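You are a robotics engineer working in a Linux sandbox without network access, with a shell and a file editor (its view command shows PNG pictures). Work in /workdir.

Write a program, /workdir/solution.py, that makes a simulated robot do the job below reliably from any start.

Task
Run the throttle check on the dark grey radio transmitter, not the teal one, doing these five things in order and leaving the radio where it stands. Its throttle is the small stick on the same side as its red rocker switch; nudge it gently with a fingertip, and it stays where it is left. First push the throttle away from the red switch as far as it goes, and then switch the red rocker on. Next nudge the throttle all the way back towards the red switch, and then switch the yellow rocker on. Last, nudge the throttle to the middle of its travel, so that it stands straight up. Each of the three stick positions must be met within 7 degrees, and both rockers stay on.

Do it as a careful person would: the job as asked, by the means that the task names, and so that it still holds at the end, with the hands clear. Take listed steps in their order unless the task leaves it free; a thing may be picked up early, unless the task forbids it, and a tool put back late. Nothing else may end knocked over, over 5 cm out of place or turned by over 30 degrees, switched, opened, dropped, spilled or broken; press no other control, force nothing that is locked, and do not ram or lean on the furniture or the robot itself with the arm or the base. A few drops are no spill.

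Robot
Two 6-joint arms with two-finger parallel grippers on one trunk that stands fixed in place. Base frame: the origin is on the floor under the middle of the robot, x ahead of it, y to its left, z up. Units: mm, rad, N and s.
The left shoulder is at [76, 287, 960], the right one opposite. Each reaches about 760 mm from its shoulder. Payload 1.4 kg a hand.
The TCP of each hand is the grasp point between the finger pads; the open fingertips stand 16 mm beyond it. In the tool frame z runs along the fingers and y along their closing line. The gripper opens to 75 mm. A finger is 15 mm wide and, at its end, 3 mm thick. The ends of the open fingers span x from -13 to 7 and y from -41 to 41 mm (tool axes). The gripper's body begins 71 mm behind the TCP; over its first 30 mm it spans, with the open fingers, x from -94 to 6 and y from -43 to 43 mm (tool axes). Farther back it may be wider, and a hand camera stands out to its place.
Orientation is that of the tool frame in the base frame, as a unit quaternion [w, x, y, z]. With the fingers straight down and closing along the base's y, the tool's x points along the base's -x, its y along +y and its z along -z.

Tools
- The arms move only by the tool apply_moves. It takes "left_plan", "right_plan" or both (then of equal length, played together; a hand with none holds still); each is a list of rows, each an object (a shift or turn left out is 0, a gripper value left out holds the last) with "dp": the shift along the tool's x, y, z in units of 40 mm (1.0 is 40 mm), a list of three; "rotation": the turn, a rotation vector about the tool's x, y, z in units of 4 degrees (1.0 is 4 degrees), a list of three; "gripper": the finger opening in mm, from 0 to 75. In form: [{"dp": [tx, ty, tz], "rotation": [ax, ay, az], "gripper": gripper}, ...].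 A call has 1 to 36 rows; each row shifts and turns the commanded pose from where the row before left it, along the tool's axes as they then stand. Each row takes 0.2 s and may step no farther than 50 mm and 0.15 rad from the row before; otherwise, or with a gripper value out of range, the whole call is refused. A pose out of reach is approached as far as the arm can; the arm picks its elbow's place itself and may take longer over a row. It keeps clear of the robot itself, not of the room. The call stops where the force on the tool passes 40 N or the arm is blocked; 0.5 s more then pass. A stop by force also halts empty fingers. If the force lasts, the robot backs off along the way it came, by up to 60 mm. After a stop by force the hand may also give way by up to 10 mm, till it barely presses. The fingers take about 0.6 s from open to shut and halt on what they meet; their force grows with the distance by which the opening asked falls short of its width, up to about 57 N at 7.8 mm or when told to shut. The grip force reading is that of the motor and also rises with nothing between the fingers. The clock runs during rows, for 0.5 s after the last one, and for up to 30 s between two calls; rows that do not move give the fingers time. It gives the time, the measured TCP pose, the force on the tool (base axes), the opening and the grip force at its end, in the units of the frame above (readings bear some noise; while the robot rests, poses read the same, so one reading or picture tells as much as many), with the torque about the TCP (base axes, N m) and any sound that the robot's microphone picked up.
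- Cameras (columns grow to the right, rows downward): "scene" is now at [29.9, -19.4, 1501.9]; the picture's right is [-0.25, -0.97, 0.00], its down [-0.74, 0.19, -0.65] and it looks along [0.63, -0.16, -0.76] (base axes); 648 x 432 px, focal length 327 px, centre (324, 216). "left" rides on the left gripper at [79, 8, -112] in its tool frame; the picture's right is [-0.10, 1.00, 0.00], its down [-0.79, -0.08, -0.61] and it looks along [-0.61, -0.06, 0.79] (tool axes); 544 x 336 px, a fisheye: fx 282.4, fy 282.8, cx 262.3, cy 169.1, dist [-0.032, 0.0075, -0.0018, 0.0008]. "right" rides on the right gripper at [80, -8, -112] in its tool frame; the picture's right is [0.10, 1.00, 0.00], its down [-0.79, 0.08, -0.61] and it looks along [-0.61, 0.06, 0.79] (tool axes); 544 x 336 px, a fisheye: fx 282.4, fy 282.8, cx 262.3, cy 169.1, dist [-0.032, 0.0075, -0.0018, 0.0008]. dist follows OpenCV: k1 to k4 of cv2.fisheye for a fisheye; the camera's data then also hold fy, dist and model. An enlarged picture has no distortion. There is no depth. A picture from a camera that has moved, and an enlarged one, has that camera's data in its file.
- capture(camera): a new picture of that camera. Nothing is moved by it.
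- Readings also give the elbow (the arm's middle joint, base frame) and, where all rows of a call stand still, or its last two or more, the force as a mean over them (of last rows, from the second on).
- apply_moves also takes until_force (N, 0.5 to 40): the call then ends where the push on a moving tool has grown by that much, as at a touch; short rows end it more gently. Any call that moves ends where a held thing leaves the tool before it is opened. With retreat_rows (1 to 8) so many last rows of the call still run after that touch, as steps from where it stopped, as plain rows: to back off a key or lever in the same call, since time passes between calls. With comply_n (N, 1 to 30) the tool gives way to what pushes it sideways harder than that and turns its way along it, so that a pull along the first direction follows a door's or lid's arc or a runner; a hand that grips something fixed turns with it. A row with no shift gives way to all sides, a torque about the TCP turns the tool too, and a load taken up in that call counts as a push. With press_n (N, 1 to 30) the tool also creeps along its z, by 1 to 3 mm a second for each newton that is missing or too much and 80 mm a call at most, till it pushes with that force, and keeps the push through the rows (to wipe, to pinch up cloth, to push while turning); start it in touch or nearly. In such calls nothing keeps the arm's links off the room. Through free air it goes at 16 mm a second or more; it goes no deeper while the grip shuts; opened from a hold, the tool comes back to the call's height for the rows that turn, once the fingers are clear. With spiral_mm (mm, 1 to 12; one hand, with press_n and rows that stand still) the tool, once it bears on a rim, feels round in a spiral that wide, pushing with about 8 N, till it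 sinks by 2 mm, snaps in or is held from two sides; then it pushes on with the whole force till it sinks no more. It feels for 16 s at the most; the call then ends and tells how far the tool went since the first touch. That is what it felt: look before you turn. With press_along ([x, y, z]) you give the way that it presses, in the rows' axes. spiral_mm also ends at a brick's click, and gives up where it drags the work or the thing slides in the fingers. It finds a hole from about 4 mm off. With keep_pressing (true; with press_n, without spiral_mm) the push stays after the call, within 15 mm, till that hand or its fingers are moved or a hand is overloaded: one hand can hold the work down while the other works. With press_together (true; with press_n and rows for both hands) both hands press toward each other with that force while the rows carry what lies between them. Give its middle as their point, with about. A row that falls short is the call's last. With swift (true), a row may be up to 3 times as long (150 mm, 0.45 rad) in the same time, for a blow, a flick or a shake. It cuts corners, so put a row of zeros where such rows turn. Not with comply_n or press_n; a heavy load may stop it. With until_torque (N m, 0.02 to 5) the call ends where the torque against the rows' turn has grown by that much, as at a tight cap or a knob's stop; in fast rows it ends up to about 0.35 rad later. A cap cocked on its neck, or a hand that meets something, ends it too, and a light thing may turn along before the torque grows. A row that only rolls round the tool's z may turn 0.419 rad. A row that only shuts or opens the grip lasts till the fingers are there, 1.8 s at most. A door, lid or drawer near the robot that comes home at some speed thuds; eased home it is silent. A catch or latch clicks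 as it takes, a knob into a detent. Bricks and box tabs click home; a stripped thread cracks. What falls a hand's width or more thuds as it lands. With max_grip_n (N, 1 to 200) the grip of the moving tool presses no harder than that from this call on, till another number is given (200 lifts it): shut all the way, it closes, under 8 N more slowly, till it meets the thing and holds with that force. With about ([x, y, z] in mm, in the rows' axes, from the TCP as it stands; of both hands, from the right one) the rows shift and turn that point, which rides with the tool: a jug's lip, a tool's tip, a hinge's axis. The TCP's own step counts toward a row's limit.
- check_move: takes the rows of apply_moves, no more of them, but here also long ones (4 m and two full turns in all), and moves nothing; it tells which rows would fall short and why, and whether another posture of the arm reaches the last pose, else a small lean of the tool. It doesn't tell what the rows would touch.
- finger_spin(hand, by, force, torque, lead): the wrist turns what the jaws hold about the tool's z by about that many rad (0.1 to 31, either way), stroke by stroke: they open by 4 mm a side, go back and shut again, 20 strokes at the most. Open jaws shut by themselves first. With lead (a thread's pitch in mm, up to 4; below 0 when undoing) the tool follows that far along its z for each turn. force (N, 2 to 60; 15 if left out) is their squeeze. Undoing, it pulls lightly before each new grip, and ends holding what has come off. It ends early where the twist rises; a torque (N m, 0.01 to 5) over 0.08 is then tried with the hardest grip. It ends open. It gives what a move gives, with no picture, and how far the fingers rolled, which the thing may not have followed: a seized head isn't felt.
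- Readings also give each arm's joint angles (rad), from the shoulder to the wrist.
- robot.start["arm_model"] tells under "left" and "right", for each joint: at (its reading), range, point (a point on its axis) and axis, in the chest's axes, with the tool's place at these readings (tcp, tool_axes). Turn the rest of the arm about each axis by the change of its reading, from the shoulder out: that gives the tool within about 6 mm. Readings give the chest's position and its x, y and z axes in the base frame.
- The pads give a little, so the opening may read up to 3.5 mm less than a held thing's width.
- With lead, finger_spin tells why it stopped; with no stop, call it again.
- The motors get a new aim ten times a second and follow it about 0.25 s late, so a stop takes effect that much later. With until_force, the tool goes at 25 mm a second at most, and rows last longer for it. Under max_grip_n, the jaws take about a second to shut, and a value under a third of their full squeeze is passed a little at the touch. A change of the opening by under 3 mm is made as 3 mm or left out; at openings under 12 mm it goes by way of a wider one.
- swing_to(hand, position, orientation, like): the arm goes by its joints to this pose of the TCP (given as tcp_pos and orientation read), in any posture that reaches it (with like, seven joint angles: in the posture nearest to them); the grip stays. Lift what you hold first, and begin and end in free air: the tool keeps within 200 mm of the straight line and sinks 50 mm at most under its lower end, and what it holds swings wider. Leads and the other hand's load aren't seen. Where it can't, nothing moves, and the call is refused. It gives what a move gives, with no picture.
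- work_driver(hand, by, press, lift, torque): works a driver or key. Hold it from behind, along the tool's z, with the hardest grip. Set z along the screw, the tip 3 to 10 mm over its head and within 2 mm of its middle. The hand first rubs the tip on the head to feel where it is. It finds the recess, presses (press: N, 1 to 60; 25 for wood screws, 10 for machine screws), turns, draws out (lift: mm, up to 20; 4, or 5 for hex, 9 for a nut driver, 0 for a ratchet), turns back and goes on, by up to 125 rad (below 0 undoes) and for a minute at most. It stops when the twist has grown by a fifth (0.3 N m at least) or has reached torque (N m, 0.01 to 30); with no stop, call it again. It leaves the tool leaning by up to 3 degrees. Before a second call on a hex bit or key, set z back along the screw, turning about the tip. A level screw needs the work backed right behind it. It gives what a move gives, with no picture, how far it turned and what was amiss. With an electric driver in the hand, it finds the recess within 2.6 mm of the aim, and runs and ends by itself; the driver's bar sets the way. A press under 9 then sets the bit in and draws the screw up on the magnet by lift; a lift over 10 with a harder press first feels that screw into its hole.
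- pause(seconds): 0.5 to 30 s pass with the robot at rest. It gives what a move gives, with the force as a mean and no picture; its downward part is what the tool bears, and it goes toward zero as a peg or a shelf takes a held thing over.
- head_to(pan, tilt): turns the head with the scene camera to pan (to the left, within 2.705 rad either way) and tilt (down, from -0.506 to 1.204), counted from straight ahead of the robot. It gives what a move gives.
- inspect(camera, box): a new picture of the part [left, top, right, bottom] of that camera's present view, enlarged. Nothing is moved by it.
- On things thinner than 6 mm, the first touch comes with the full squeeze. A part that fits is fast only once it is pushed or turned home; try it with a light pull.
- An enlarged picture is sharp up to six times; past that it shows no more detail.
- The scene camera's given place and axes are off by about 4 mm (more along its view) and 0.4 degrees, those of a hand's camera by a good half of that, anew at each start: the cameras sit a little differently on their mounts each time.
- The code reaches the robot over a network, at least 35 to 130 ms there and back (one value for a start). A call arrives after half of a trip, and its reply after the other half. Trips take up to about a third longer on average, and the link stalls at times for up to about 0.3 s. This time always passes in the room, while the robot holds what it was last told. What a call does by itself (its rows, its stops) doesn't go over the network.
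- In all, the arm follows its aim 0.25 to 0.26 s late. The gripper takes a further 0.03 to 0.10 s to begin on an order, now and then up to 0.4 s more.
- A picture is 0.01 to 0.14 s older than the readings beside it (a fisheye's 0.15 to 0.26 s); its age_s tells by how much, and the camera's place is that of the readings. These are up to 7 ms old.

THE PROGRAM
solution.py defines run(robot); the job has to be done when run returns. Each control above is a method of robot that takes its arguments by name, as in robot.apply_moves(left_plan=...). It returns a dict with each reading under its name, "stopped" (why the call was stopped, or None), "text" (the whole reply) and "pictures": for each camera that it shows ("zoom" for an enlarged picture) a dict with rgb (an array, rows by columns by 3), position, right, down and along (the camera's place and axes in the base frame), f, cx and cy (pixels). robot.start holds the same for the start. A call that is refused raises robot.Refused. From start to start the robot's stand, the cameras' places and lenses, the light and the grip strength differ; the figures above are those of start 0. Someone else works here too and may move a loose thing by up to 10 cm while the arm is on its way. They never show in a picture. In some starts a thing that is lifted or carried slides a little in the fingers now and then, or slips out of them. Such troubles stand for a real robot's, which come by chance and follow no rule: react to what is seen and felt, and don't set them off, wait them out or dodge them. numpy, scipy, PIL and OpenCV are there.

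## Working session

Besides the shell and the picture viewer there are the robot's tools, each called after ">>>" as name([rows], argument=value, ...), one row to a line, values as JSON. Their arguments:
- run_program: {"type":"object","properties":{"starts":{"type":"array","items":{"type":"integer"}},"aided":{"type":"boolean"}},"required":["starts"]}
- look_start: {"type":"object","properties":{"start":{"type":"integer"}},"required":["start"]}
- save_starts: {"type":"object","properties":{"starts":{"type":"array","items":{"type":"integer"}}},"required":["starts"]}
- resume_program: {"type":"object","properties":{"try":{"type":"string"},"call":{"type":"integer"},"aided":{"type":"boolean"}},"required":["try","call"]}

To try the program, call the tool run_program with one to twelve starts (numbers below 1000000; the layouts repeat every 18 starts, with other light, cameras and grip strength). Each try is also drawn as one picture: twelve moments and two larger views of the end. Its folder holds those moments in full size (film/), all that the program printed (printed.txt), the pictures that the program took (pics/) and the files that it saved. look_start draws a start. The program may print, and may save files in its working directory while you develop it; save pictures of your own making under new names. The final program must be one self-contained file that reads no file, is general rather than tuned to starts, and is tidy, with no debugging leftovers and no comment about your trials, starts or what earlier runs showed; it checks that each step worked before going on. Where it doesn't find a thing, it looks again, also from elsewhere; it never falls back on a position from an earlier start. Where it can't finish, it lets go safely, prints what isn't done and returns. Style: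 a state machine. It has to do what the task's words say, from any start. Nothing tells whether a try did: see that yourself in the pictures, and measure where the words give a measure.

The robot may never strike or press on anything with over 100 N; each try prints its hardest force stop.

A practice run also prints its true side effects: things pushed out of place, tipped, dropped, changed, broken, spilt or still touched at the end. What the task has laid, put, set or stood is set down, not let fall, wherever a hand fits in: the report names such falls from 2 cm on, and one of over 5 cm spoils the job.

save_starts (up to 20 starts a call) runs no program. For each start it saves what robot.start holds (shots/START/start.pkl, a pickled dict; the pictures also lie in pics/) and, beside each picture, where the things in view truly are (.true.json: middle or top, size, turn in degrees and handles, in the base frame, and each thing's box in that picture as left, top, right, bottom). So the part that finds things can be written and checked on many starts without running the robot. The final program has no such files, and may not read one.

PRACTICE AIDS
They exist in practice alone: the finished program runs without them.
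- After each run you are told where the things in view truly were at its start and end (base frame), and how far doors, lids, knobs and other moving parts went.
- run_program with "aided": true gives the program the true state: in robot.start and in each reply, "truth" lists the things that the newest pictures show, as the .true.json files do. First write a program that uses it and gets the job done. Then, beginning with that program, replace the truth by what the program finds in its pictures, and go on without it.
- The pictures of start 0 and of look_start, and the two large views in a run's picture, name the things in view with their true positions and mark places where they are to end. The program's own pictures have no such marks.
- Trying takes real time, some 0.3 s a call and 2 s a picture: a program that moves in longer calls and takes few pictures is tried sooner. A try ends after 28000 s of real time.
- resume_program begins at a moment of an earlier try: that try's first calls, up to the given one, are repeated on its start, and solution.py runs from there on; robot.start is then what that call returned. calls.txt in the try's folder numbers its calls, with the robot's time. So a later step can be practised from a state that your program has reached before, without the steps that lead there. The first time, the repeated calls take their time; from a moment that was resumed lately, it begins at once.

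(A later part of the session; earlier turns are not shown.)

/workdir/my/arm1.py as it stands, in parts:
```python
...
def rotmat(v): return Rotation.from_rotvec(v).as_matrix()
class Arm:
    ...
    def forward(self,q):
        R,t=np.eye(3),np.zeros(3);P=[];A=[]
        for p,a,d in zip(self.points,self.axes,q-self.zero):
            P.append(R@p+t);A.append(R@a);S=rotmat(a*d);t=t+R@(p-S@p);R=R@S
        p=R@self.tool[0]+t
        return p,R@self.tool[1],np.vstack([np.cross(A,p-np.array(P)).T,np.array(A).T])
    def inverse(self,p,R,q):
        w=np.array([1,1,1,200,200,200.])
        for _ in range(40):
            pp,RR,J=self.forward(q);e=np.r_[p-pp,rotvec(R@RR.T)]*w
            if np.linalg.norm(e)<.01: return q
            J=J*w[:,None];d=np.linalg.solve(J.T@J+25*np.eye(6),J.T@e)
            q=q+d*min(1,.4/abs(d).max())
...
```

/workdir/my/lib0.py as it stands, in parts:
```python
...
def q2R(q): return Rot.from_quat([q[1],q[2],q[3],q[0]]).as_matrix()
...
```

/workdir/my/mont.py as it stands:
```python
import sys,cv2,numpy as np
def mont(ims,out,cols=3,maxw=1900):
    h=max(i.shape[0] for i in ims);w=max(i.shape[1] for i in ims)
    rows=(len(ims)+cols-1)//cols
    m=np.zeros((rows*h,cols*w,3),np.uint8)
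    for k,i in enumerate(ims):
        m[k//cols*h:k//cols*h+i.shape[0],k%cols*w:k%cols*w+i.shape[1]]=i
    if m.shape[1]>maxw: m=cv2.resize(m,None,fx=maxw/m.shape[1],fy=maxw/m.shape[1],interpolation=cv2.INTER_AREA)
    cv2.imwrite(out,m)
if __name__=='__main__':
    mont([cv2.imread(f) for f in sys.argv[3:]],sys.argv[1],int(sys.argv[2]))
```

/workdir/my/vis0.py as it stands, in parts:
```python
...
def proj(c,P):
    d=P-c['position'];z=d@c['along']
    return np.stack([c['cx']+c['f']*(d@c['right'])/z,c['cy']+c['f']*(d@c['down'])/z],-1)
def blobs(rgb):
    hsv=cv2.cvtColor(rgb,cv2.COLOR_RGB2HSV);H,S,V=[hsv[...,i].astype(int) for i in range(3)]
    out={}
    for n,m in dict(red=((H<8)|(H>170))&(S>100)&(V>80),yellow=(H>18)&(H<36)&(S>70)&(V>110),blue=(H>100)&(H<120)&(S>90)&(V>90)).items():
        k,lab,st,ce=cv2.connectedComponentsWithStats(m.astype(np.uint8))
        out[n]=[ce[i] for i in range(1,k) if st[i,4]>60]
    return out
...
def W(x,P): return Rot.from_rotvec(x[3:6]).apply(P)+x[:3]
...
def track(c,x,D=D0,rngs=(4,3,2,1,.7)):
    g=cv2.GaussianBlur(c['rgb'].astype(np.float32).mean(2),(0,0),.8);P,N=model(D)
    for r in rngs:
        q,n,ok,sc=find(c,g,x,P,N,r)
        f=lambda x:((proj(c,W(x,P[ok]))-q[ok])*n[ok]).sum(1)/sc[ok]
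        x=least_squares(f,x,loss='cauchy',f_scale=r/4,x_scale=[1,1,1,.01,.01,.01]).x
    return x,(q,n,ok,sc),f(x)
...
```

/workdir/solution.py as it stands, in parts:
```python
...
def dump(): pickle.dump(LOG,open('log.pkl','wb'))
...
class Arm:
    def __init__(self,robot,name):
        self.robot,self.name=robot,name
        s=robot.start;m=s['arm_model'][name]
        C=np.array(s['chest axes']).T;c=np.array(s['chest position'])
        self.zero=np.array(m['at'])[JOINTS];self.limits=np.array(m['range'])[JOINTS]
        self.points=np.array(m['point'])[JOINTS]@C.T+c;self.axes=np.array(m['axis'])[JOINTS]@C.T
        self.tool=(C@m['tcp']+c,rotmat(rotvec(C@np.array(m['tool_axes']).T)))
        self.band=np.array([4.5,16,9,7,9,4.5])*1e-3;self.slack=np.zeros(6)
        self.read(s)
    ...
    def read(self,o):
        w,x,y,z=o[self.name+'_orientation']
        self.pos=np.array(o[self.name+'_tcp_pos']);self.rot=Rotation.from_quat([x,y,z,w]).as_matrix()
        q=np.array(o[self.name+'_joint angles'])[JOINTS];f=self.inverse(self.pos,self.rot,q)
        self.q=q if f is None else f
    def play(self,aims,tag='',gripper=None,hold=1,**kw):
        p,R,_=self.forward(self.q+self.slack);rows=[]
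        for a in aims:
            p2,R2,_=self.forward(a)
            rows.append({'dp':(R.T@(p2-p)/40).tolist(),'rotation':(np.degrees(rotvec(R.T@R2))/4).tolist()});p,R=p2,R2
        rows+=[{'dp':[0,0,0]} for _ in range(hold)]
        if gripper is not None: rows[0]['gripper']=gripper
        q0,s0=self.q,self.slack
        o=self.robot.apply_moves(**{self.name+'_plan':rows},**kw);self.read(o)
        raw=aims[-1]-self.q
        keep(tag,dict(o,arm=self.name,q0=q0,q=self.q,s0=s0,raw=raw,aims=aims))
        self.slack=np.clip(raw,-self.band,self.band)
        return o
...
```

```bash
cd /workdir/my; cat > lash.py <<'EOF'
from arm1 import *
from vis0 import *
import sys,types
np.set_printoptions(precision=1,suppress=True,linewidth=200)
D=pickle.load(open('ba.pkl','rb'))[0]
for n in (1,2,5):
  S=pickle.load(open(f'../shots/{n}/start.pkl','rb'));L=pickle.load(open(f'../runs/005_start{n}/log.pkl','rb'))
  O=dict(L)['O']['O']
  for h in ('left','right'):
    a=Arm(types.SimpleNamespace(start=S),h);print(n,h)
    for t,o in L:
        if o.get('arm')==h: last=o
        if t=='look_'+h:
            c=o['pictures']['zoom'];x0=np.r_[O,0,0,0];b=blobs(c['rgb']);M=dict(red=[-50,52,6],blue=[4,0,4]) if h=='left' else dict(yellow=[-50,-52,6],blue=[4,0,4])
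            pr=[(np.array(M[k],float),min(b[k],key=lambda p:np.linalg.norm(p-proj(c,W(x0,M[k]))))) for k in M if b[k]]
            x=least_squares(lambda x:np.r_[np.concatenate([proj(c,W(x,m))-p for m,p in pr]),(x-x0)*[.05,.05,.05,20,20,20]],x0).x
            x,_,r=track(c,x,D,(4,4,3,2,1,.7));R=rotmat(x[3:]);p,T,_=a.forward(last['q'])
            pt=R.T@(p-x[:3])+O;qt=a.inverse(pt,R.T@T,last['q'])
            print('  dq',((last['q']-last['q0'])*1e3).round().astype(int),'true-read q',((qt-last['q'])*1e3).round().astype(int),pt-p,np.degrees(-x[3:]),(abs(r)<.15).sum())
EOF
python3 lash.py; python3 - <<'EOF'
import pickle
from mont import mont
ims=[]
for n in (1,2,4,5):
    L=dict(pickle.load(open(f'../runs/005_start{n}/log.pkl','rb')))
    ims+=[L[k]['pictures']['zoom']['rgb'][:420,:,::-1] for k in ('open_left','open_right','look_left','look_right')]
mont(ims,'m.png',4,1700)
EOF
```

```text
1 left
  dq [  85  328 -341    5   28   88] true-read q [  0 -46  74 -68  -1  39] [-1.4  1.2  5.3] [-1.5 -1.2  2.1] 230
  dq [ 15 -79 122 -60   8  17] true-read q [  1 -44  69 -65   2  40] [-1.6  1.1  5.2] [-1.4 -1.3  2.1] 235
  dq [ -19   74 -106   46  -17  -18] true-read q [  5 -47  75 -69   2  40] [-3.  -0.7  5.3] [-1.4 -1.3  1.8] 232
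  dq [  5 -29 -44  57  18  -4] true-read q [  0 -45  72 -65   0  40] [-1.3  1.4  4.9] [-1.4 -1.1  2.1] 245
  dq [ 16  36  -2 -25 -12  22] true-read q [  1 -47  75 -68   2  39] [-1.4  1.4  5.2] [-1.4 -1.3  2.1] 226
1 right
  dq [ 132  287 -219  -96   24  135] true-read q [-28  63 -82  84 -16 -13] [ 5.4 -9.5 -8.1] [-0.1  3.6 -0.7] 208
  dq [ 16 -78  99 -26   5  19] true-read q [-29  62 -71  74 -16 -14] [ 5.2 -9.5 -9.1] [-0.2  3.6 -0.7] 229
  dq [ -25   80 -111   44  -14  -25] true-read q [-22  62 -82  83 -15 -11] [ 4.8 -7.  -7.3] [-0.1  3.5 -0.5] 211
  dq [  8 -35 -21  44   8   3] true-read q [-28  67 -80  79 -17 -12] [ 5.6 -9.2 -9.5] [-0.1  3.7 -0.7] 227
  dq [ 25  30  20 -49   9  30] true-read q [-29  62 -79  81 -15 -14] [ 5.5 -9.9 -8.6] [-0.3  3.6 -0.7] 227
2 left
  dq [ 105  293 -272  -52   26   98] true-read q [-11  33 -66  95   1  50] [ 2.2  5.8 -1.7] [0.9 4.2 3.3] 219
  dq [ 15 -67 106 -37   2  22] true-read q [-13  32 -61  91   2  49] [ 2.3  6.2 -2.5] [1.  4.2 3.4] 227
  dq [ -16   70 -109   57  -14   -7] true-read q [ -6  33 -68  97   3  51] [ 0.9  3.5 -1.2] [1.  4.3 3.1] 227
  dq [ -2 -23 -40  51  12 -19] true-read q [ -6  35 -65  93   2  52] [ 0.4  3.8 -2.4] [1.  4.3 3.2] 235
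  dq [ 24  28  21 -53   2  27] true-read q [-10  31 -65  95   3  50] [ 1.8  5.8 -1.5] [1.1 4.2 3.3] 238
2 right
  dq [ 100  297 -271  -40   18   93] true-read q [-27  16 -29  42 -30 -10] [ 2.9 -8.2  0.9] [ 0.9  1.9 -0.6] 223
  dq [ 17 -69  97 -46   8  22] true-read q [-27  16 -27  39 -29 -10] [ 2.7 -7.7  0.1] [ 0.8  1.9 -0.6] 236
  dq [-16  70 -98  42 -11  -9] true-read q [-21  16 -30  43 -28  -8] [ 1.6 -5.7  0.9] [ 0.8  1.9 -0.3] 231
  dq [ -1 -28 -34  56   8  -8] true-read q [-21  19 -31  42 -30  -8] [ 1.6 -5.6  0.2] [ 0.9  2.  -0.3] 238
  dq [ 22  37   2 -35   1  15] true-read q [-27  18 -33  45 -30  -9] [ 3.4 -7.9  1. ] [ 0.8  2.  -0.6] 236
5 left
  dq [ 109  287 -288  -42   22  110] true-read q [-18  56 -77  90  -9 -34] [ 1.2  6.9 -8.6] [ 1.2  3.2 -0.9] 218
  dq [ 10 -75 134 -55  -1   7] true-read q [-18  55 -66  81  -8 -35] [  0.8   7.3 -10. ] [ 1.3  3.2 -0.9] 224
  dq [ -17   79 -122   53  -10  -11] true-read q [-12  57 -77  89  -7 -32] [ 0.   4.7 -9.2] [ 1.3  3.2 -1.1] 217
  dq [  6 -33 -27  52  21  -6] true-read q [-17  58 -72  84  -8 -32] [  0.6   6.8 -10.3] [ 1.3  3.3 -0.9] 223
  dq [ 17  40   5 -34 -19  24] true-read q [-18  58 -78  91  -8 -34] [ 1.3  7.3 -9.3] [ 1.3  3.2 -0.9] 233
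5 right
  dq [ 101  306 -277  -32   12  101] true-read q [ 15 -48  77 -74  28  31] [-3.7  1.3  2.5] [-0.2 -2.4 -1.3] 235
  dq [ 20 -81 115 -59   7  25] true-read q [ 16 -47  73 -71  30  32] [-4.2  1.4  2.5] [-0.1 -2.4 -1.3] 237
  dq [ -21   82 -115   60  -17  -19] true-read q [ 21 -50  80 -77  30  33] [-5.3  3.6  2.4] [-0.2 -2.4 -1. ] 236
  dq [  5 -30 -45  57  21 -10] true-read q [ 16 -49  79 -74  29  32] [-4.   1.8  2.2] [-0.1 -2.3 -1.3] 247
  dq [ 17  31  34 -53 -13  33] true-read q [ 16 -48  77 -75  29  32] [-3.7  1.8  2.9] [-0.1 -2.4 -1.3] 232
```

View /workdir/my/m.png

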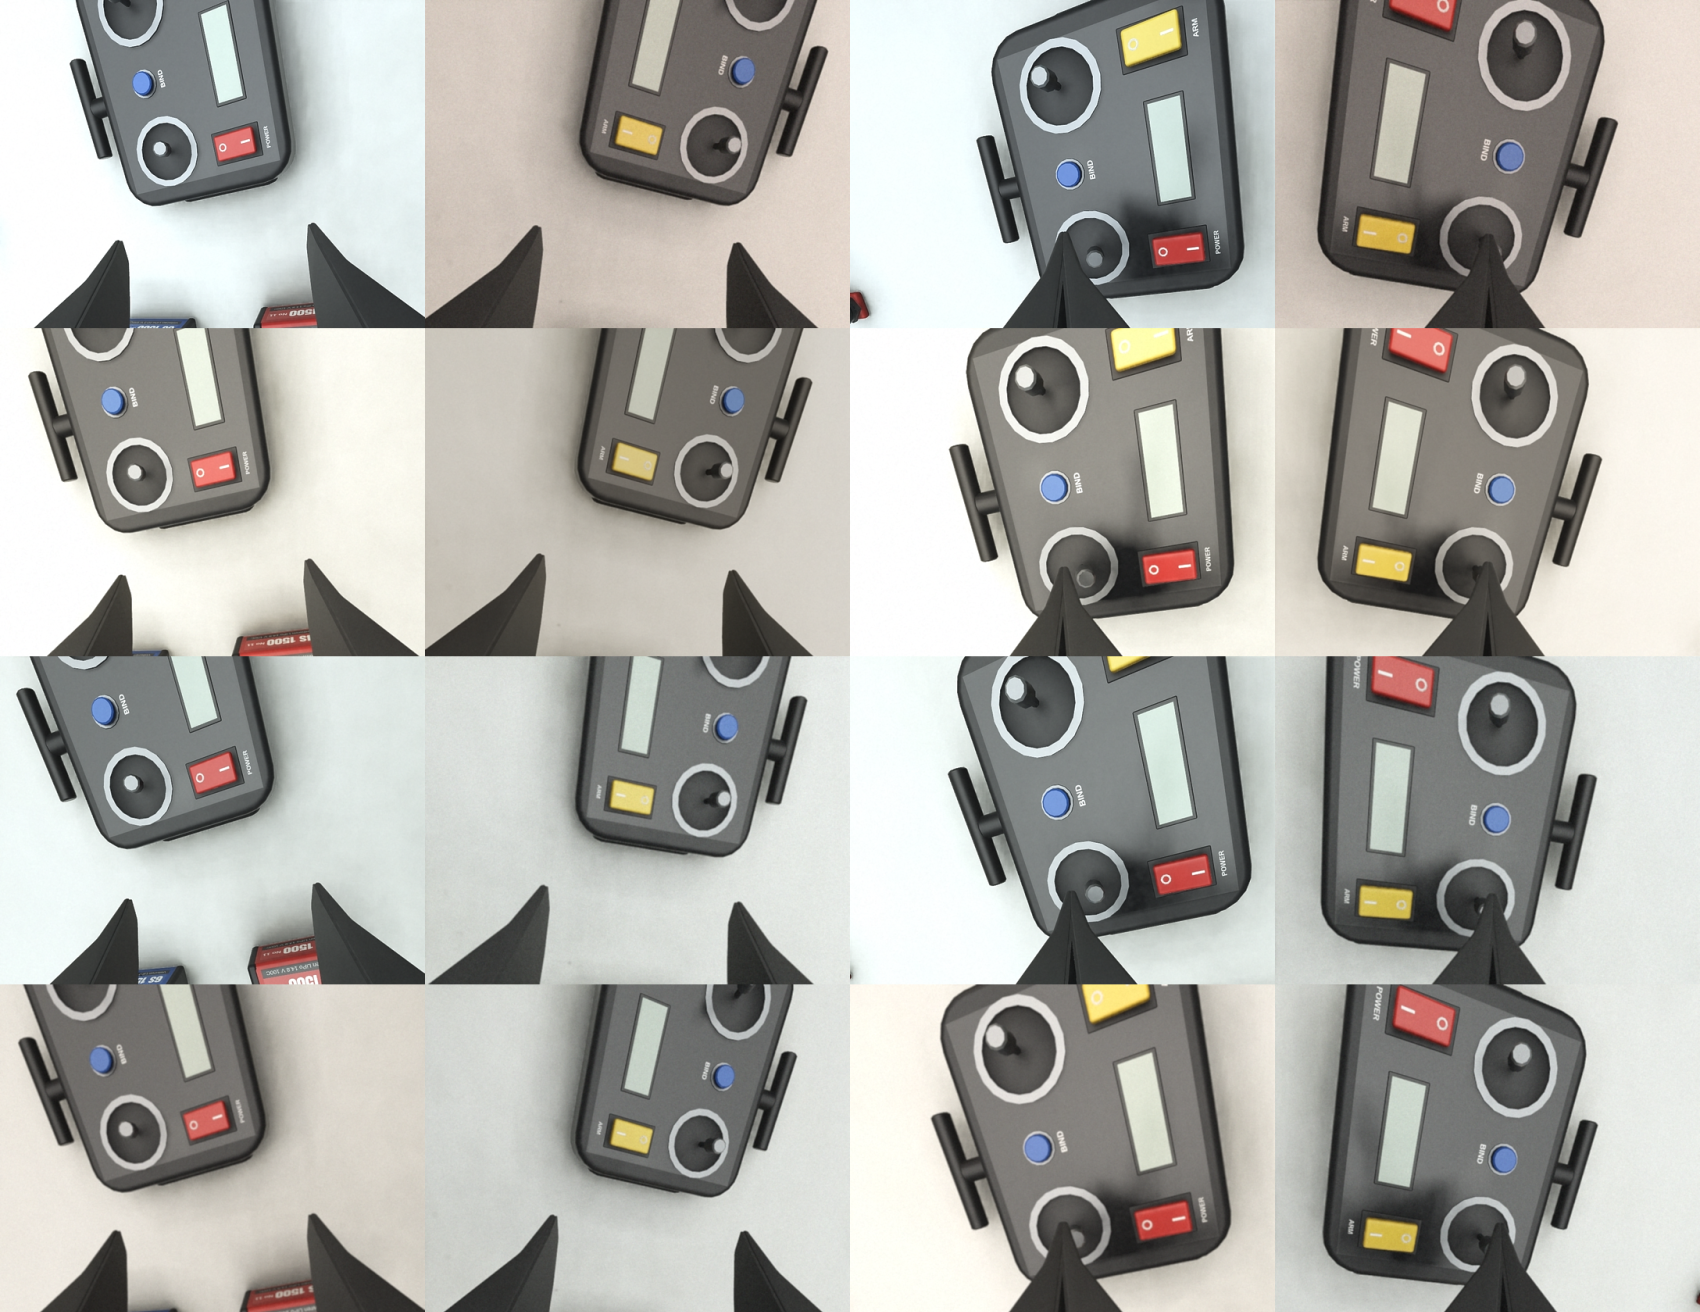

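```bash
cd /workdir/my; cat > tips.py <<'EOF'
from arm1 import *
from vis0 import *
from mont import mont
import sys,types
np.set_printoptions(precision=2,suppress=True,linewidth=200)
def ray(c,p):
    d=c['along']+c['right']*(p[0]-c['cx'])/c['f']+c['down']*(p[1]-c['cy'])/c['f'];return d/np.linalg.norm(d)
def tip(c,P,back):
    p=proj(c,P);u,v=p.round().astype(int);r=30;k=4
    g=cv2.resize(c['rgb'][v-r:v+r,u-r:u+r].astype(np.float32).mean(2),None,fx=k,fy=k,interpolation=cv2.INTER_CUBIC)
    m=g<(np.percentile(g,3)+np.median(g))/2
    lab,n=ndi.label(m);m=lab==np.bincount(lab[-1][lab[-1]>0]).argmax()
    y,x=np.nonzero(m);top=y.min();s=y<top+4*k
    q=np.array([x[s].mean(),y[s].mean()-2*k])
    im=cv2.cvtColor(np.clip(g,0,255).astype(np.uint8),cv2.COLOR_GRAY2BGR);cv2.circle(im,tuple(q.astype(int)),2,(0,0,255),-1);ims.append(im)
    return (q+.5)/k-.5+[u-r,v-r]
ims=[]
for n in (1,2,4,5):
  S=pickle.load(open(f'../shots/{n}/start.pkl','rb'));L=pickle.load(open(f'../runs/005_start{n}/log.pkl','rb'))
  for h in ('left','right'):
    a=Arm(types.SimpleNamespace(start=S),h)
    for t,o in L:
        if o.get('arm')==h: last=o
        if t=='open_'+h:
            c=o['pictures']['zoom'];p,T,_=a.forward(last['q']);gap=last[h+'_finger_gap']
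            d=[T.T@ray(c,tip(c,p+T@[3,s*38.5,16],0)) for s in (1,-1)];C=T.T@(c['position']-p)
            l,res,_,_=np.linalg.lstsq(np.c_[d[0],-d[1]],[0,gap+1.8,0])
            mid=C+(l[0]*d[0]+l[1]*d[1])/2
        if t=='shut_'+h:
            c=o['pictures']['zoom'];p,T,_=a.forward(last['q']);C=T.T@(c['position']-p)
            d=T.T@ray(c,tip(c,p+T@[3,0,16],0));print(n,h,C,gap,last[h+'_finger_gap'],'mid',mid,np.sqrt(res),'shut',C+d*np.linalg.norm(mid-C),c['f'])
L=pickle.load(open('../runs/004_start0/log.pkl','rb'))
from lib0 import q2R
for t,o in L:
    if 'left_tcp_pos' in o: last=o
    if t=='s2':
        c=o['pictures']['zoom'];v,u=np.mgrid[0:480,0:480]
        P=np.stack([(u-360)/8,0*u,(240-v)/8],-1)@q2R(last['left_orientation']).T+last['left_tcp_pos']
        m=proj(c,P).astype(np.float32);im=cv2.remap(c['rgb'],m[...,0],m[...,1],cv2.INTER_CUBIC)[:,:,::-1].copy()
        im[::80]=(0,255,0);im[:,40::80]=(0,255,0)
mont(ims[:8],'m.png',4);cv2.imwrite('m.png',np.hstack([cv2.imread('m.png'),im]))
EOF
python3 tips.py
```

```text
1 left [  78.69    7.34 -111.14] 74.9 0.0 mid [ 8.58 -0.97 13.97] [0.3] shut [ 8.74 -0.88 14.07] 462.3
1 right [  79.85   -8.57 -110.93] 74.9 0.0 mid [11.61 -3.17  9.34] [0.13] shut [11.45 -3.13  9.25] 462.3
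2 left [  79.41    7.05 -111.45] 75.0 0.0 mid [ 4.73 -0.96 17.14] [0.04] shut [ 4.42 -1.58 16.92] 462.3
2 right [  79.62   -7.55 -111.42] 75.0 0.0 mid [ 8.5  -2.61 14.75] [0.22] shut [ 8.28 -2.34 14.61] 462.3
4 left [  79.88    7.76 -110.79] 74.9 0.0 mid [ 7.4   2.3  16.57] [0.13] shut [ 7.16  2.27 16.43] 462.3
4 right [  79.49   -7.52 -111.17] 74.9 0.0 mid [ 8.12 -0.56 12.3 ] [0.16] shut [ 8.15 -0.4  12.31] 462.3
5 left [  79.14    8.37 -111.51] 75.0 0.0 mid [ 8.28 -0.3  10.63] [0.11] shut [ 8.36 -0.25 10.68] 462.3
5 right [  78.88   -8.26 -111.74] 75.0 0.0 mid [ 5.87  2.35 13.27] [0.14] shut [ 6.28  2.06 13.53] 462.3
```

View /workdir/my/m.png

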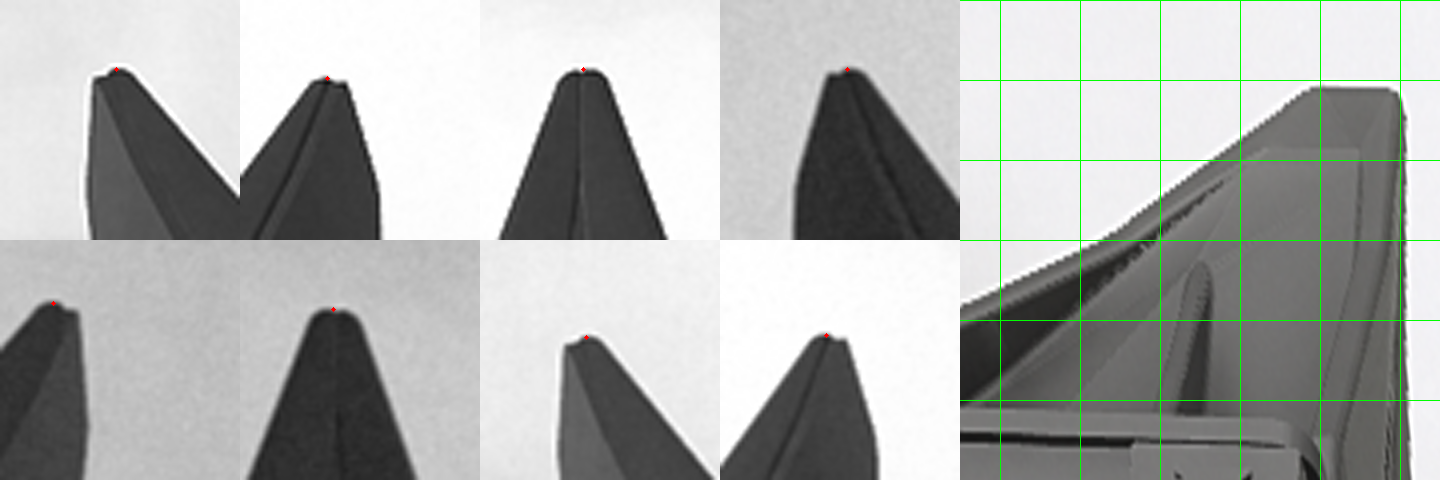

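```bash
cd /workdir/my; cat > knob.py <<'EOF'
from vis0 import *
from scipy.optimize import minimize
np.set_printoptions(precision=2,suppress=True,linewidth=200)
D,X=pickle.load(open('ba.pkl','rb'))
L=pickle.load(open('../runs/004_start0/log.pkl','rb'))
C=[o['pictures']['zoom'] for t,o in L if t in('az','bz','cz','gz','s1')]
C.append([o for t,o in pickle.load(open('../runs/003_start0/log.pkl','rb')) if t=='zoom'][0]['pictures']['zoom'])
G=[np.log(cv2.GaussianBlur(c['rgb'].astype(np.float32).mean(2),(0,0),.7)+8) for c in C]
a=np.arange(24)*np.pi/12;u=np.stack([np.cos(a),np.sin(a),0*a],1)
def sc(Lk,r):
    s=0
    for c,g,x in zip(C,G,X):
        for y,th in((45,-13),(-45,0)):
            v=[ndi.map_coordinates(g,proj(c,W(x,Rot.from_euler('y',th,degrees=True).apply(u*(r+d)+[0,0,Lk])+[0,y,-8])).T[::-1],order=1) for d in(-.3,.3)]
            s+=np.clip(v[0]-v[1],-.3,.3).mean()
    return s/len(C)/2
print(np.arange(3.4,5.3,.2))
for Lk in np.arange(35.5,40.1,.5): print(Lk,np.array([sc(Lk,r) for r in np.arange(3.4,5.3,.2)]))
# rocker
a=np.arange(24)*np.pi/12;dirs=np.stack([np.cos(a),np.sin(a)])
obs=[]
for c,x in zip(C,X):
  for y in (52,-52):
    v,w=np.mgrid[-22:22:.1,-18:18:.1];m=proj(c,W(x,np.stack([v-50,w+y,0*v+6],-1).reshape(-1,3))).reshape(*v.shape,2).astype(np.float32)
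    if m[60:-60,60:-60].min()<0: continue
    im=cv2.remap(c['rgb'].astype(np.float32),m[...,0],m[...,1],cv2.INTER_LINEAR)
    ch=im[...,0]-im[...,2];k=ch>(np.median(ch)+np.percentile(ch,90))/2
    pts=np.c_[v[k],w[k]];cam=Rot.from_rotvec(x[3:]).inv().apply(c['position']-x[:3])-[-50,y,6]
    obs.append(((pts@dirs).max(0),cam))
def sup(p,cam,ang):
    lx,ly,z0,z1=p[:4];B=np.array([[i*lx,j*ly,z] for i in(1,-1) for j in(1,-1) for z in(z0,z1)])
    B=Rot.from_euler('y',-ang,degrees=True).apply(B)+[0,0,-2]
    Q=cam+(B-cam)*(cam[2]/(cam[2]-B[:,2]))[:,None]
    return (Q[:,:2]@dirs).max(0)+p[4]
r=least_squares(lambda p:np.concatenate([sup(p,cam,-7)-s for s,cam in obs]),[11,7,-1,2,1],loss='cauchy',f_scale=.2);print(r.x,np.median(abs(r.fun)))
A=np.arange(-12,12.1,.5)
for s,cam in obs:
    e=[np.std(sup(r.x,cam,t)-s) for t in A];print(cam.round(),A[np.argmin(e)],round(min(e),2),round(np.std(sup(r.x,cam,7)-s),2),end=' | ')
EOF
python3 knob.py
```

```text
[3.4 3.6 3.8 4.  4.2 4.4 4.6 4.8 5.  5.2]
35.5 [0.13 0.14 0.15 0.16 0.15 0.14 0.12 0.1  0.08 0.07]
36.0 [0.13 0.15 0.16 0.17 0.17 0.16 0.14 0.11 0.09 0.07]
36.5 [0.12 0.15 0.16 0.18 0.18 0.18 0.16 0.13 0.1  0.07]
37.0 [0.13 0.15 0.17 0.19 0.2  0.2  0.19 0.15 0.11 0.07]
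37.5 [0.13 0.15 0.17 0.19 0.21 0.21 0.2  0.17 0.13 0.08]
38.0 [0.14 0.16 0.18 0.2  0.21 0.21 0.2  0.18 0.14 0.08]
38.5 [0.14 0.18 0.2  0.21 0.21 0.21 0.2  0.18 0.14 0.1 ]
39.0 [0.14 0.19 0.22 0.22 0.21 0.2  0.19 0.17 0.14 0.1 ]
39.5 [0.14 0.2  0.22 0.22 0.21 0.19 0.17 0.16 0.13 0.09]
40.0 [0.14 0.2  0.22 0.22 0.21 0.19 0.17 0.14 0.11 0.08]
[11.59  6.1   0.58  1.65  1.91] 0.07456037398720738
[  1. -32. 198.] -7.0 0.04 0.27 | [  4. -37. 177.] -7.0 0.05 0.36 | [-473.  -55.  709.] -8.5 0.14 0.69 | [-473.   49.  709.] -3.0 0.24 0.44 | [  1. -77. 198.] -6.5 0.07 0.64 | [  1.  27. 198.] -6.0 0.07 0.22 | [  8. -51. 194.] -7.5 0.04 0.44 | [-24. -36. 208.] -12.0 0.51 0.7 | [  4. -39. 208.] -7.5 0.05 0.32 | [ 21. -35. 191.] -7.0 0.03 0.31 | [ 19. -60. 213.] -7.5 0.03 0.48 | [ 19.  44. 213.] -6.5 0.1 0.35 | [-15. -34. 196.] -8.0 0.06 0.33 | [-10. -45. 191.] -7.5 0.05 0.41 | [-17. -42. 201.] -7.0 0.06 0.36 | [  5. -50. 221.] -6.5 0.05 0.36 | [  5.  54. 221.] -6.0 0.12 0.38 | [ 23. -40. 210.] -8.0 0.05 0.35 | [ 13. -47. 185.] -7.0 0.04 0.43 | [ 12. -46. 187.] -7.5 0.04 0.42 | [  1. -34. 208.] -7.5 0.04 0.29 | [ -4. -39. 194.] -7.5 0.05 0.34 | [-474.  -55.  708.] -6.5 0.06 0.57 | [-474.   49.  708.] -2.0 0.28 0.42 | 
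```

```bash
cd /workdir; cat > my/sol.py <<'EOF'
"""Throttle check on the dark grey radio transmitter, as a state machine.

The head camera finds the radio. The shut fingers of one hand then serve as a
fingertip, steered by that hand's camera: each picture gives the pose of the
radio's face, and with it the fingertip's place on the radio and the angles of
the stick and the rockers.

Face frame: the origin lies on the top face midway between the two sticks, x
leads away from the rockers and z up. Lengths are in mm, the angles of the
controls in degrees and those of the joints in rad.
"""
import itertools
from enum import Enum, auto

import cv2
import numpy as np
from scipy import ndimage
from scipy.optimize import least_squares
from scipy.spatial.transform import Rotation

# The radio's build, in the face frame.
STICK_Y, STICK_PIVOT_Z, STICK_TRAVEL = 45.0, -8.0, 26.0
SHAFT_RADIUS, KNOB_RADIUS, KNOB_SPAN = 2.0, 4.8, (26.0, 38.5)
CAP_RADIUS, CAP_HEIGHT = 3.9, 39.3
RING_INNER, RING_OUTER, RING_Z = 18.66, 22.88, 1.4
ROCKER_X, ROCKER_Y, ROCKER_PIVOT_Z, ROCKER_TOP_Z = -50.0, 52.0, 4.0, 7.5
BUTTON = np.array([4.0, 0.0, 4.0])
DISPLAY = (-60.1, -43.9, 25.1, 1.2)  # from x, to x, half width, height
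PANEL = (-76.0, 32.0, 68.0, 0.0)

# The shut fingers, in the tool frame.
TIP = np.array([0.5, 0.0, 16.0])  # middle of their flat end
TIP_CORNER = np.array([6.0, 0.0, 16.0])  # the corner that the hand camera sees
TIP_HALF_WIDTH, TIP_HALF_THICKNESS = 5.5, 2.2
TIP_TAPER, TIP_FLARE = 0.16, 1.0  # growth of half thickness and of width per mm
CORNER_OUTSET = 1.6  # from a finger's pad to its corner

# The arms.
JOINTS = [0, 1, 3, 4, 5, 6]  # the readings that belong to real joints
FINE_JOINTS = [1, 4, 5]  # shoulder lift, wrist swing and wrist roll
FRICTION_LAG = np.array([3.5, 13.5, 8.0, 5.5, 5.0, 4.0]) * 1e-3
STIFFNESS = np.array([80.0, 80.0, 80.0, 10.0, 10.0, 10.0]) * 1e3  # N mm / rad
JOINT_MARGIN = np.array([0.2, 0.2, 0.65, 0.2, 0.2, 0.22])
FINGERS_DOWN = np.diag([-1.0, 1.0, -1.0])
PARK = {"left": (260.0, 300.0, 1016.0), "right": (260.0, -300.0, 1016.0)}

# Looking and working.
HEAD_VIEWS = [(0.0, 0.98), (0.45, 0.9), (-0.45, 0.9), (0.0, 0.7)]
HAND_BOX = [130, 0, 390, 260]
HOVER_Z = 58.0
PRESS_LEVER = 8.0
PRESS_FORCES = (8.0, 15.0, 23.0, 30.0)
STICK_TOLERANCE = 3.5
MAX_SETBACKS = 6


class Setback(Exception):
    """A step cannot go on before the hands are cleared and the radio is found anew."""


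# ---------------------------------------------------------------- geometry

def turn(axis, degrees):
    return Rotation.from_euler(axis, degrees, degrees=True).as_matrix()


def to_rotvec(matrix):
    return Rotation.from_matrix(matrix).as_rotvec()


def from_rotvec(vector):
    return Rotation.from_rotvec(vector).as_matrix()


def circle(count):
    """Unit vectors spread round the z axis."""
    angles = (np.arange(count) + 0.5) * 2 * np.pi / count
    return np.column_stack([np.cos(angles), np.sin(angles), np.zeros(count)])


class Pose:
    """A rigid transform; calling it maps points."""

    def __init__(self, rot, pos):
        self.rot, self.pos = np.asarray(rot, float), np.asarray(pos, float)

    def __call__(self, points):
        return np.asarray(points, float) @ self.rot.T + self.pos

    def __matmul__(self, other):
        return Pose(self.rot @ other.rot, self(other.pos))

    def inverse(self):
        return Pose(self.rot.T, -self.rot.T @ self.pos)


def stick_pose(y, angle):
    """The stick at this y of the face, leaning away from the rockers by angle."""
    return Pose(turn("y", angle), [0.0, y, STICK_PIVOT_Z])


def stick_surface():
    shaft = [circle(16) * SHAFT_RADIUS + [0, 0, h] for h in np.arange(10.0, KNOB_SPAN[0])]
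    knob = [circle(16) * KNOB_RADIUS + [0, 0, h] for h in np.linspace(*KNOB_SPAN, 16)]
    return np.vstack(shaft + knob)


def face_edges():
    """Points on the face's fixed edges, each with the direction to its brighter side."""
    points, normals = [], []
    for y in (STICK_Y, -STICK_Y):
        for radius, bright in ((RING_OUTER, -1), (RING_INNER, 1)):
            points.extend(circle(40) * radius + [0, y, RING_Z])
            normals.extend(circle(40) * bright)
    for near, far, half_width, z in (DISPLAY, PANEL):
        middle, half_length = (near + far) / 2, (far - near) / 2
        for side, t in itertools.product((1, -1), np.linspace(-0.85, 0.85, 14)):
            points += [(middle + side * half_length, t * half_width, z),
                       (middle + t * half_length, side * half_width, z)]
            normals += [(-side, 0, 0), (0, -side, 0)]
    return np.array(points, float), np.array(normals, float)


STICK_SURFACE = stick_surface()
EDGE_POINTS, EDGE_NORMALS = face_edges()


def touch_x(stick, tip_rot, tip_y, tip_z, way):
    """The x at which a fingertip moving along way * x first meets the stick, or None."""
    xs = way * np.arange(-45.0, 30.0, 0.1)
    local = (stick(STICK_SURFACE) - [0.0, tip_y, tip_z]) @ tip_rot
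    local = local - xs[:, None, None] * tip_rot[0]
    behind = -local[..., 2]
    hits = ((behind > 0)
            & (np.abs(local[..., 1]) < TIP_HALF_THICKNESS + TIP_TAPER * behind)
            & (local[..., 0] < TIP_HALF_WIDTH)
            & (local[..., 0] > -TIP_HALF_WIDTH - TIP_FLARE * behind)).any(axis=1)
    return xs[hits.argmax()] if hits.any() else None


def stroke_z(angle, way):
    """The fingertip's height: it rises with the knob's leading rim, so as not to wedge it."""
    lean = np.radians(max(0.0, 7.0 - way * angle))
    return KNOB_SPAN[1] * np.cos(lean) + STICK_PIVOT_Z - 10.0


# ------------------------------------------------------------------ vision

class Picture:
    """A picture without distortion, with its camera's pose as the robot reads it."""

    def __init__(self, data):
        self.rgb = np.ascontiguousarray(data["rgb"], dtype=np.uint8)
        axes = np.column_stack([data["right"], data["down"], data["along"]])
        self.pose = Pose(from_rotvec(to_rotvec(axes)), data["position"])
        self.f, self.centre = data["f"], np.array([data["cx"], data["cy"]])
        self.grey = self.rgb.astype(np.float32).mean(axis=2)
        self.log_grey = np.log(cv2.GaussianBlur(self.grey, (0, 0), 0.8) + 8.0)

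    def project(self, points):
        local = self.pose.inverse()(points)
        return self.centre + self.f * local[..., :2] / local[..., 2:]

    def ray(self, pixel):
        return self.pose.rot @ np.append((pixel - self.centre) / self.f, 1.0)

    def colours(self, points):
        pixels = self.project(points)
        return np.stack([sample(self.rgb[..., k], pixels) for k in range(3)], axis=-1)


def sample(image, pixels):
    """Interpolated values, NaN outside the image."""
    return ndimage.map_coordinates(image, [pixels[..., 1], pixels[..., 0]],
                                   output=float, order=1, cval=np.nan)


def colour_spots(picture, least_area):
    """The middles of the red, yellow and blue patches, largest first."""
    hue, saturation, value = cv2.split(cv2.cvtColor(picture.rgb, cv2.COLOR_RGB2HSV))
    masks = {"red": ((hue < 9) | (hue > 168)) & (saturation > 95) & (value > 70),
             "yellow": (hue > 15) & (hue < 38) & (saturation > 70) & (value > 90),
             "blue": (hue > 100) & (hue < 122) & (saturation > 70) & (value > 80)}
    spots = {}
    for name, mask in masks.items():
        _, _, stats, middles = cv2.connectedComponentsWithStats(mask.astype(np.uint8))
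        areas = stats[1:, cv2.CC_STAT_AREA]
        spots[name] = [middles[1 + k] for k in np.argsort(-areas) if areas[k] >= least_area]
    return spots


def level_pose(picture, pixels, points):
    """The level face pose that shows two points of the face at two pixels, or None."""
    rays = np.array([picture.ray(pixel) for pixel in pixels])
    if rays[:, 2].max() > -0.1:
        return None
    rays /= -rays[:, 2:]
    seen, known = rays[1] - rays[0], np.subtract(points[1], points[0])
    drop = np.linalg.norm(known) / max(np.linalg.norm(seen), 1e-6)
    rot = turn("z", np.degrees(np.arctan2(seen[1], seen[0]) - np.arctan2(known[1], known[0])))
    return Pose(rot, picture.pose.pos + drop * rays[0] - rot @ points[0])


def face_guesses(picture, heights):
    """Face poses within a span of heights, as pairs of coloured patches suggest them."""
    spots = colour_spots(picture, 60)
    for side in (1, -1):
        places = {"red": np.array([ROCKER_X, side * ROCKER_Y, ROCKER_TOP_Z - 1]),
                  "yellow": np.array([ROCKER_X, -side * ROCKER_Y, ROCKER_TOP_Z - 1]),
                  "blue": BUTTON}
        for first, second in itertools.combinations(places, 2):
            for pixels in itertools.product(spots[first][:5], spots[second][:5]):
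                guess = level_pose(picture, pixels, (places[first], places[second]))
                if guess is not None and heights[0] < guess.pos[2] < heights[1]:
                    yield guess


def match_edges(picture, face, reach):
    """Seeks the face's edges within reach (mm) of where the pose puts them.

    Gives the points found, their pixels, the edges' normals in mm per pixel, and
    how many points were in view.
    """
    pixels = picture.project(face(EDGE_POINTS))
    along = picture.project(face(EDGE_POINTS + np.cross(EDGE_NORMALS, [0, 0, 1]))) - pixels
    across = picture.project(face(EDGE_POINTS + EDGE_NORMALS)) - pixels
    normals = along[:, ::-1] * [1, -1] / np.linalg.norm(along, axis=1, keepdims=True)
    scale = (normals * across).sum(axis=1, keepdims=True)
    normals, scale = normals * np.sign(scale), np.maximum(np.abs(scale), 0.05)
    span = int(min(reach * np.median(scale), 40)) + 3
    steps = np.arange(-span, span + 1)
    profiles = sample(picture.log_grey, pixels[:, None] + normals[:, None] * steps[:, None])
    in_view = ~np.isnan(profiles).any(axis=1)
    profiles = np.exp(np.nan_to_num(profiles))
    slopes = profiles[:, 2:] - profiles[:, :-2]
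    peak = slopes[:, 1:-1].argmax(axis=1) + 1
    before, top, after = (slopes[np.arange(len(peak)), peak + k] for k in (-1, 0, 1))
    found = in_view & (top > 5) & (top > before) & (top > after)
    offset = steps[peak + 1] + 0.5 * (before - after) / np.minimum(before - 2 * top + after, -1e-6)
    pixels = pixels + normals * offset[:, None]
    return EDGE_POINTS[found], pixels[found], (normals / scale)[found], in_view.sum()


def fit_face(picture, face):
    """Refines a guessed pose on the face's edges; None where they don't bear it out."""
    def changed(change):
        return face @ Pose(from_rotvec(change[3:] / 100), change[:3])

    def misfit(change):
        return ((picture.project(changed(change)(points)) - pixels) * normals).sum(axis=1)

    for reach in (4.0, 4.0, 3.0, 2.0, 1.0, 0.7):
        points, pixels, normals, in_view = match_edges(picture, face, reach)
        if len(points) < 80:
            return None
        fit = least_squares(misfit, np.zeros(6), loss="cauchy", f_scale=reach / 4, max_nfev=20)
        face = changed(fit.x)
    agreeing = (np.abs(fit.fun) < 0.3).sum()
    level = face.rot[2, 2] > np.cos(np.radians(14))
    return face if level and agreeing >= max(90, 0.55 * in_view) else None


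def is_dark_grey(picture, face):
    patch = [(x, y, 0.0) for x in range(-36, -14, 4) for y in range(-28, 29, 4)]
    colours = picture.colours(face(patch))
    colours = colours[~np.isnan(colours[:, 0])]
    if len(colours) == 0:
        return False
    colour = np.median(colours, axis=0)
    return np.ptp(colour) < 0.3 * colour.max()


def find_face(picture, heights, expected=None):
    """The pose of the dark grey radio's face in this picture, or None."""
    for guess in itertools.chain([expected] if expected else [], face_guesses(picture, heights)):
        face = fit_face(picture, guess)
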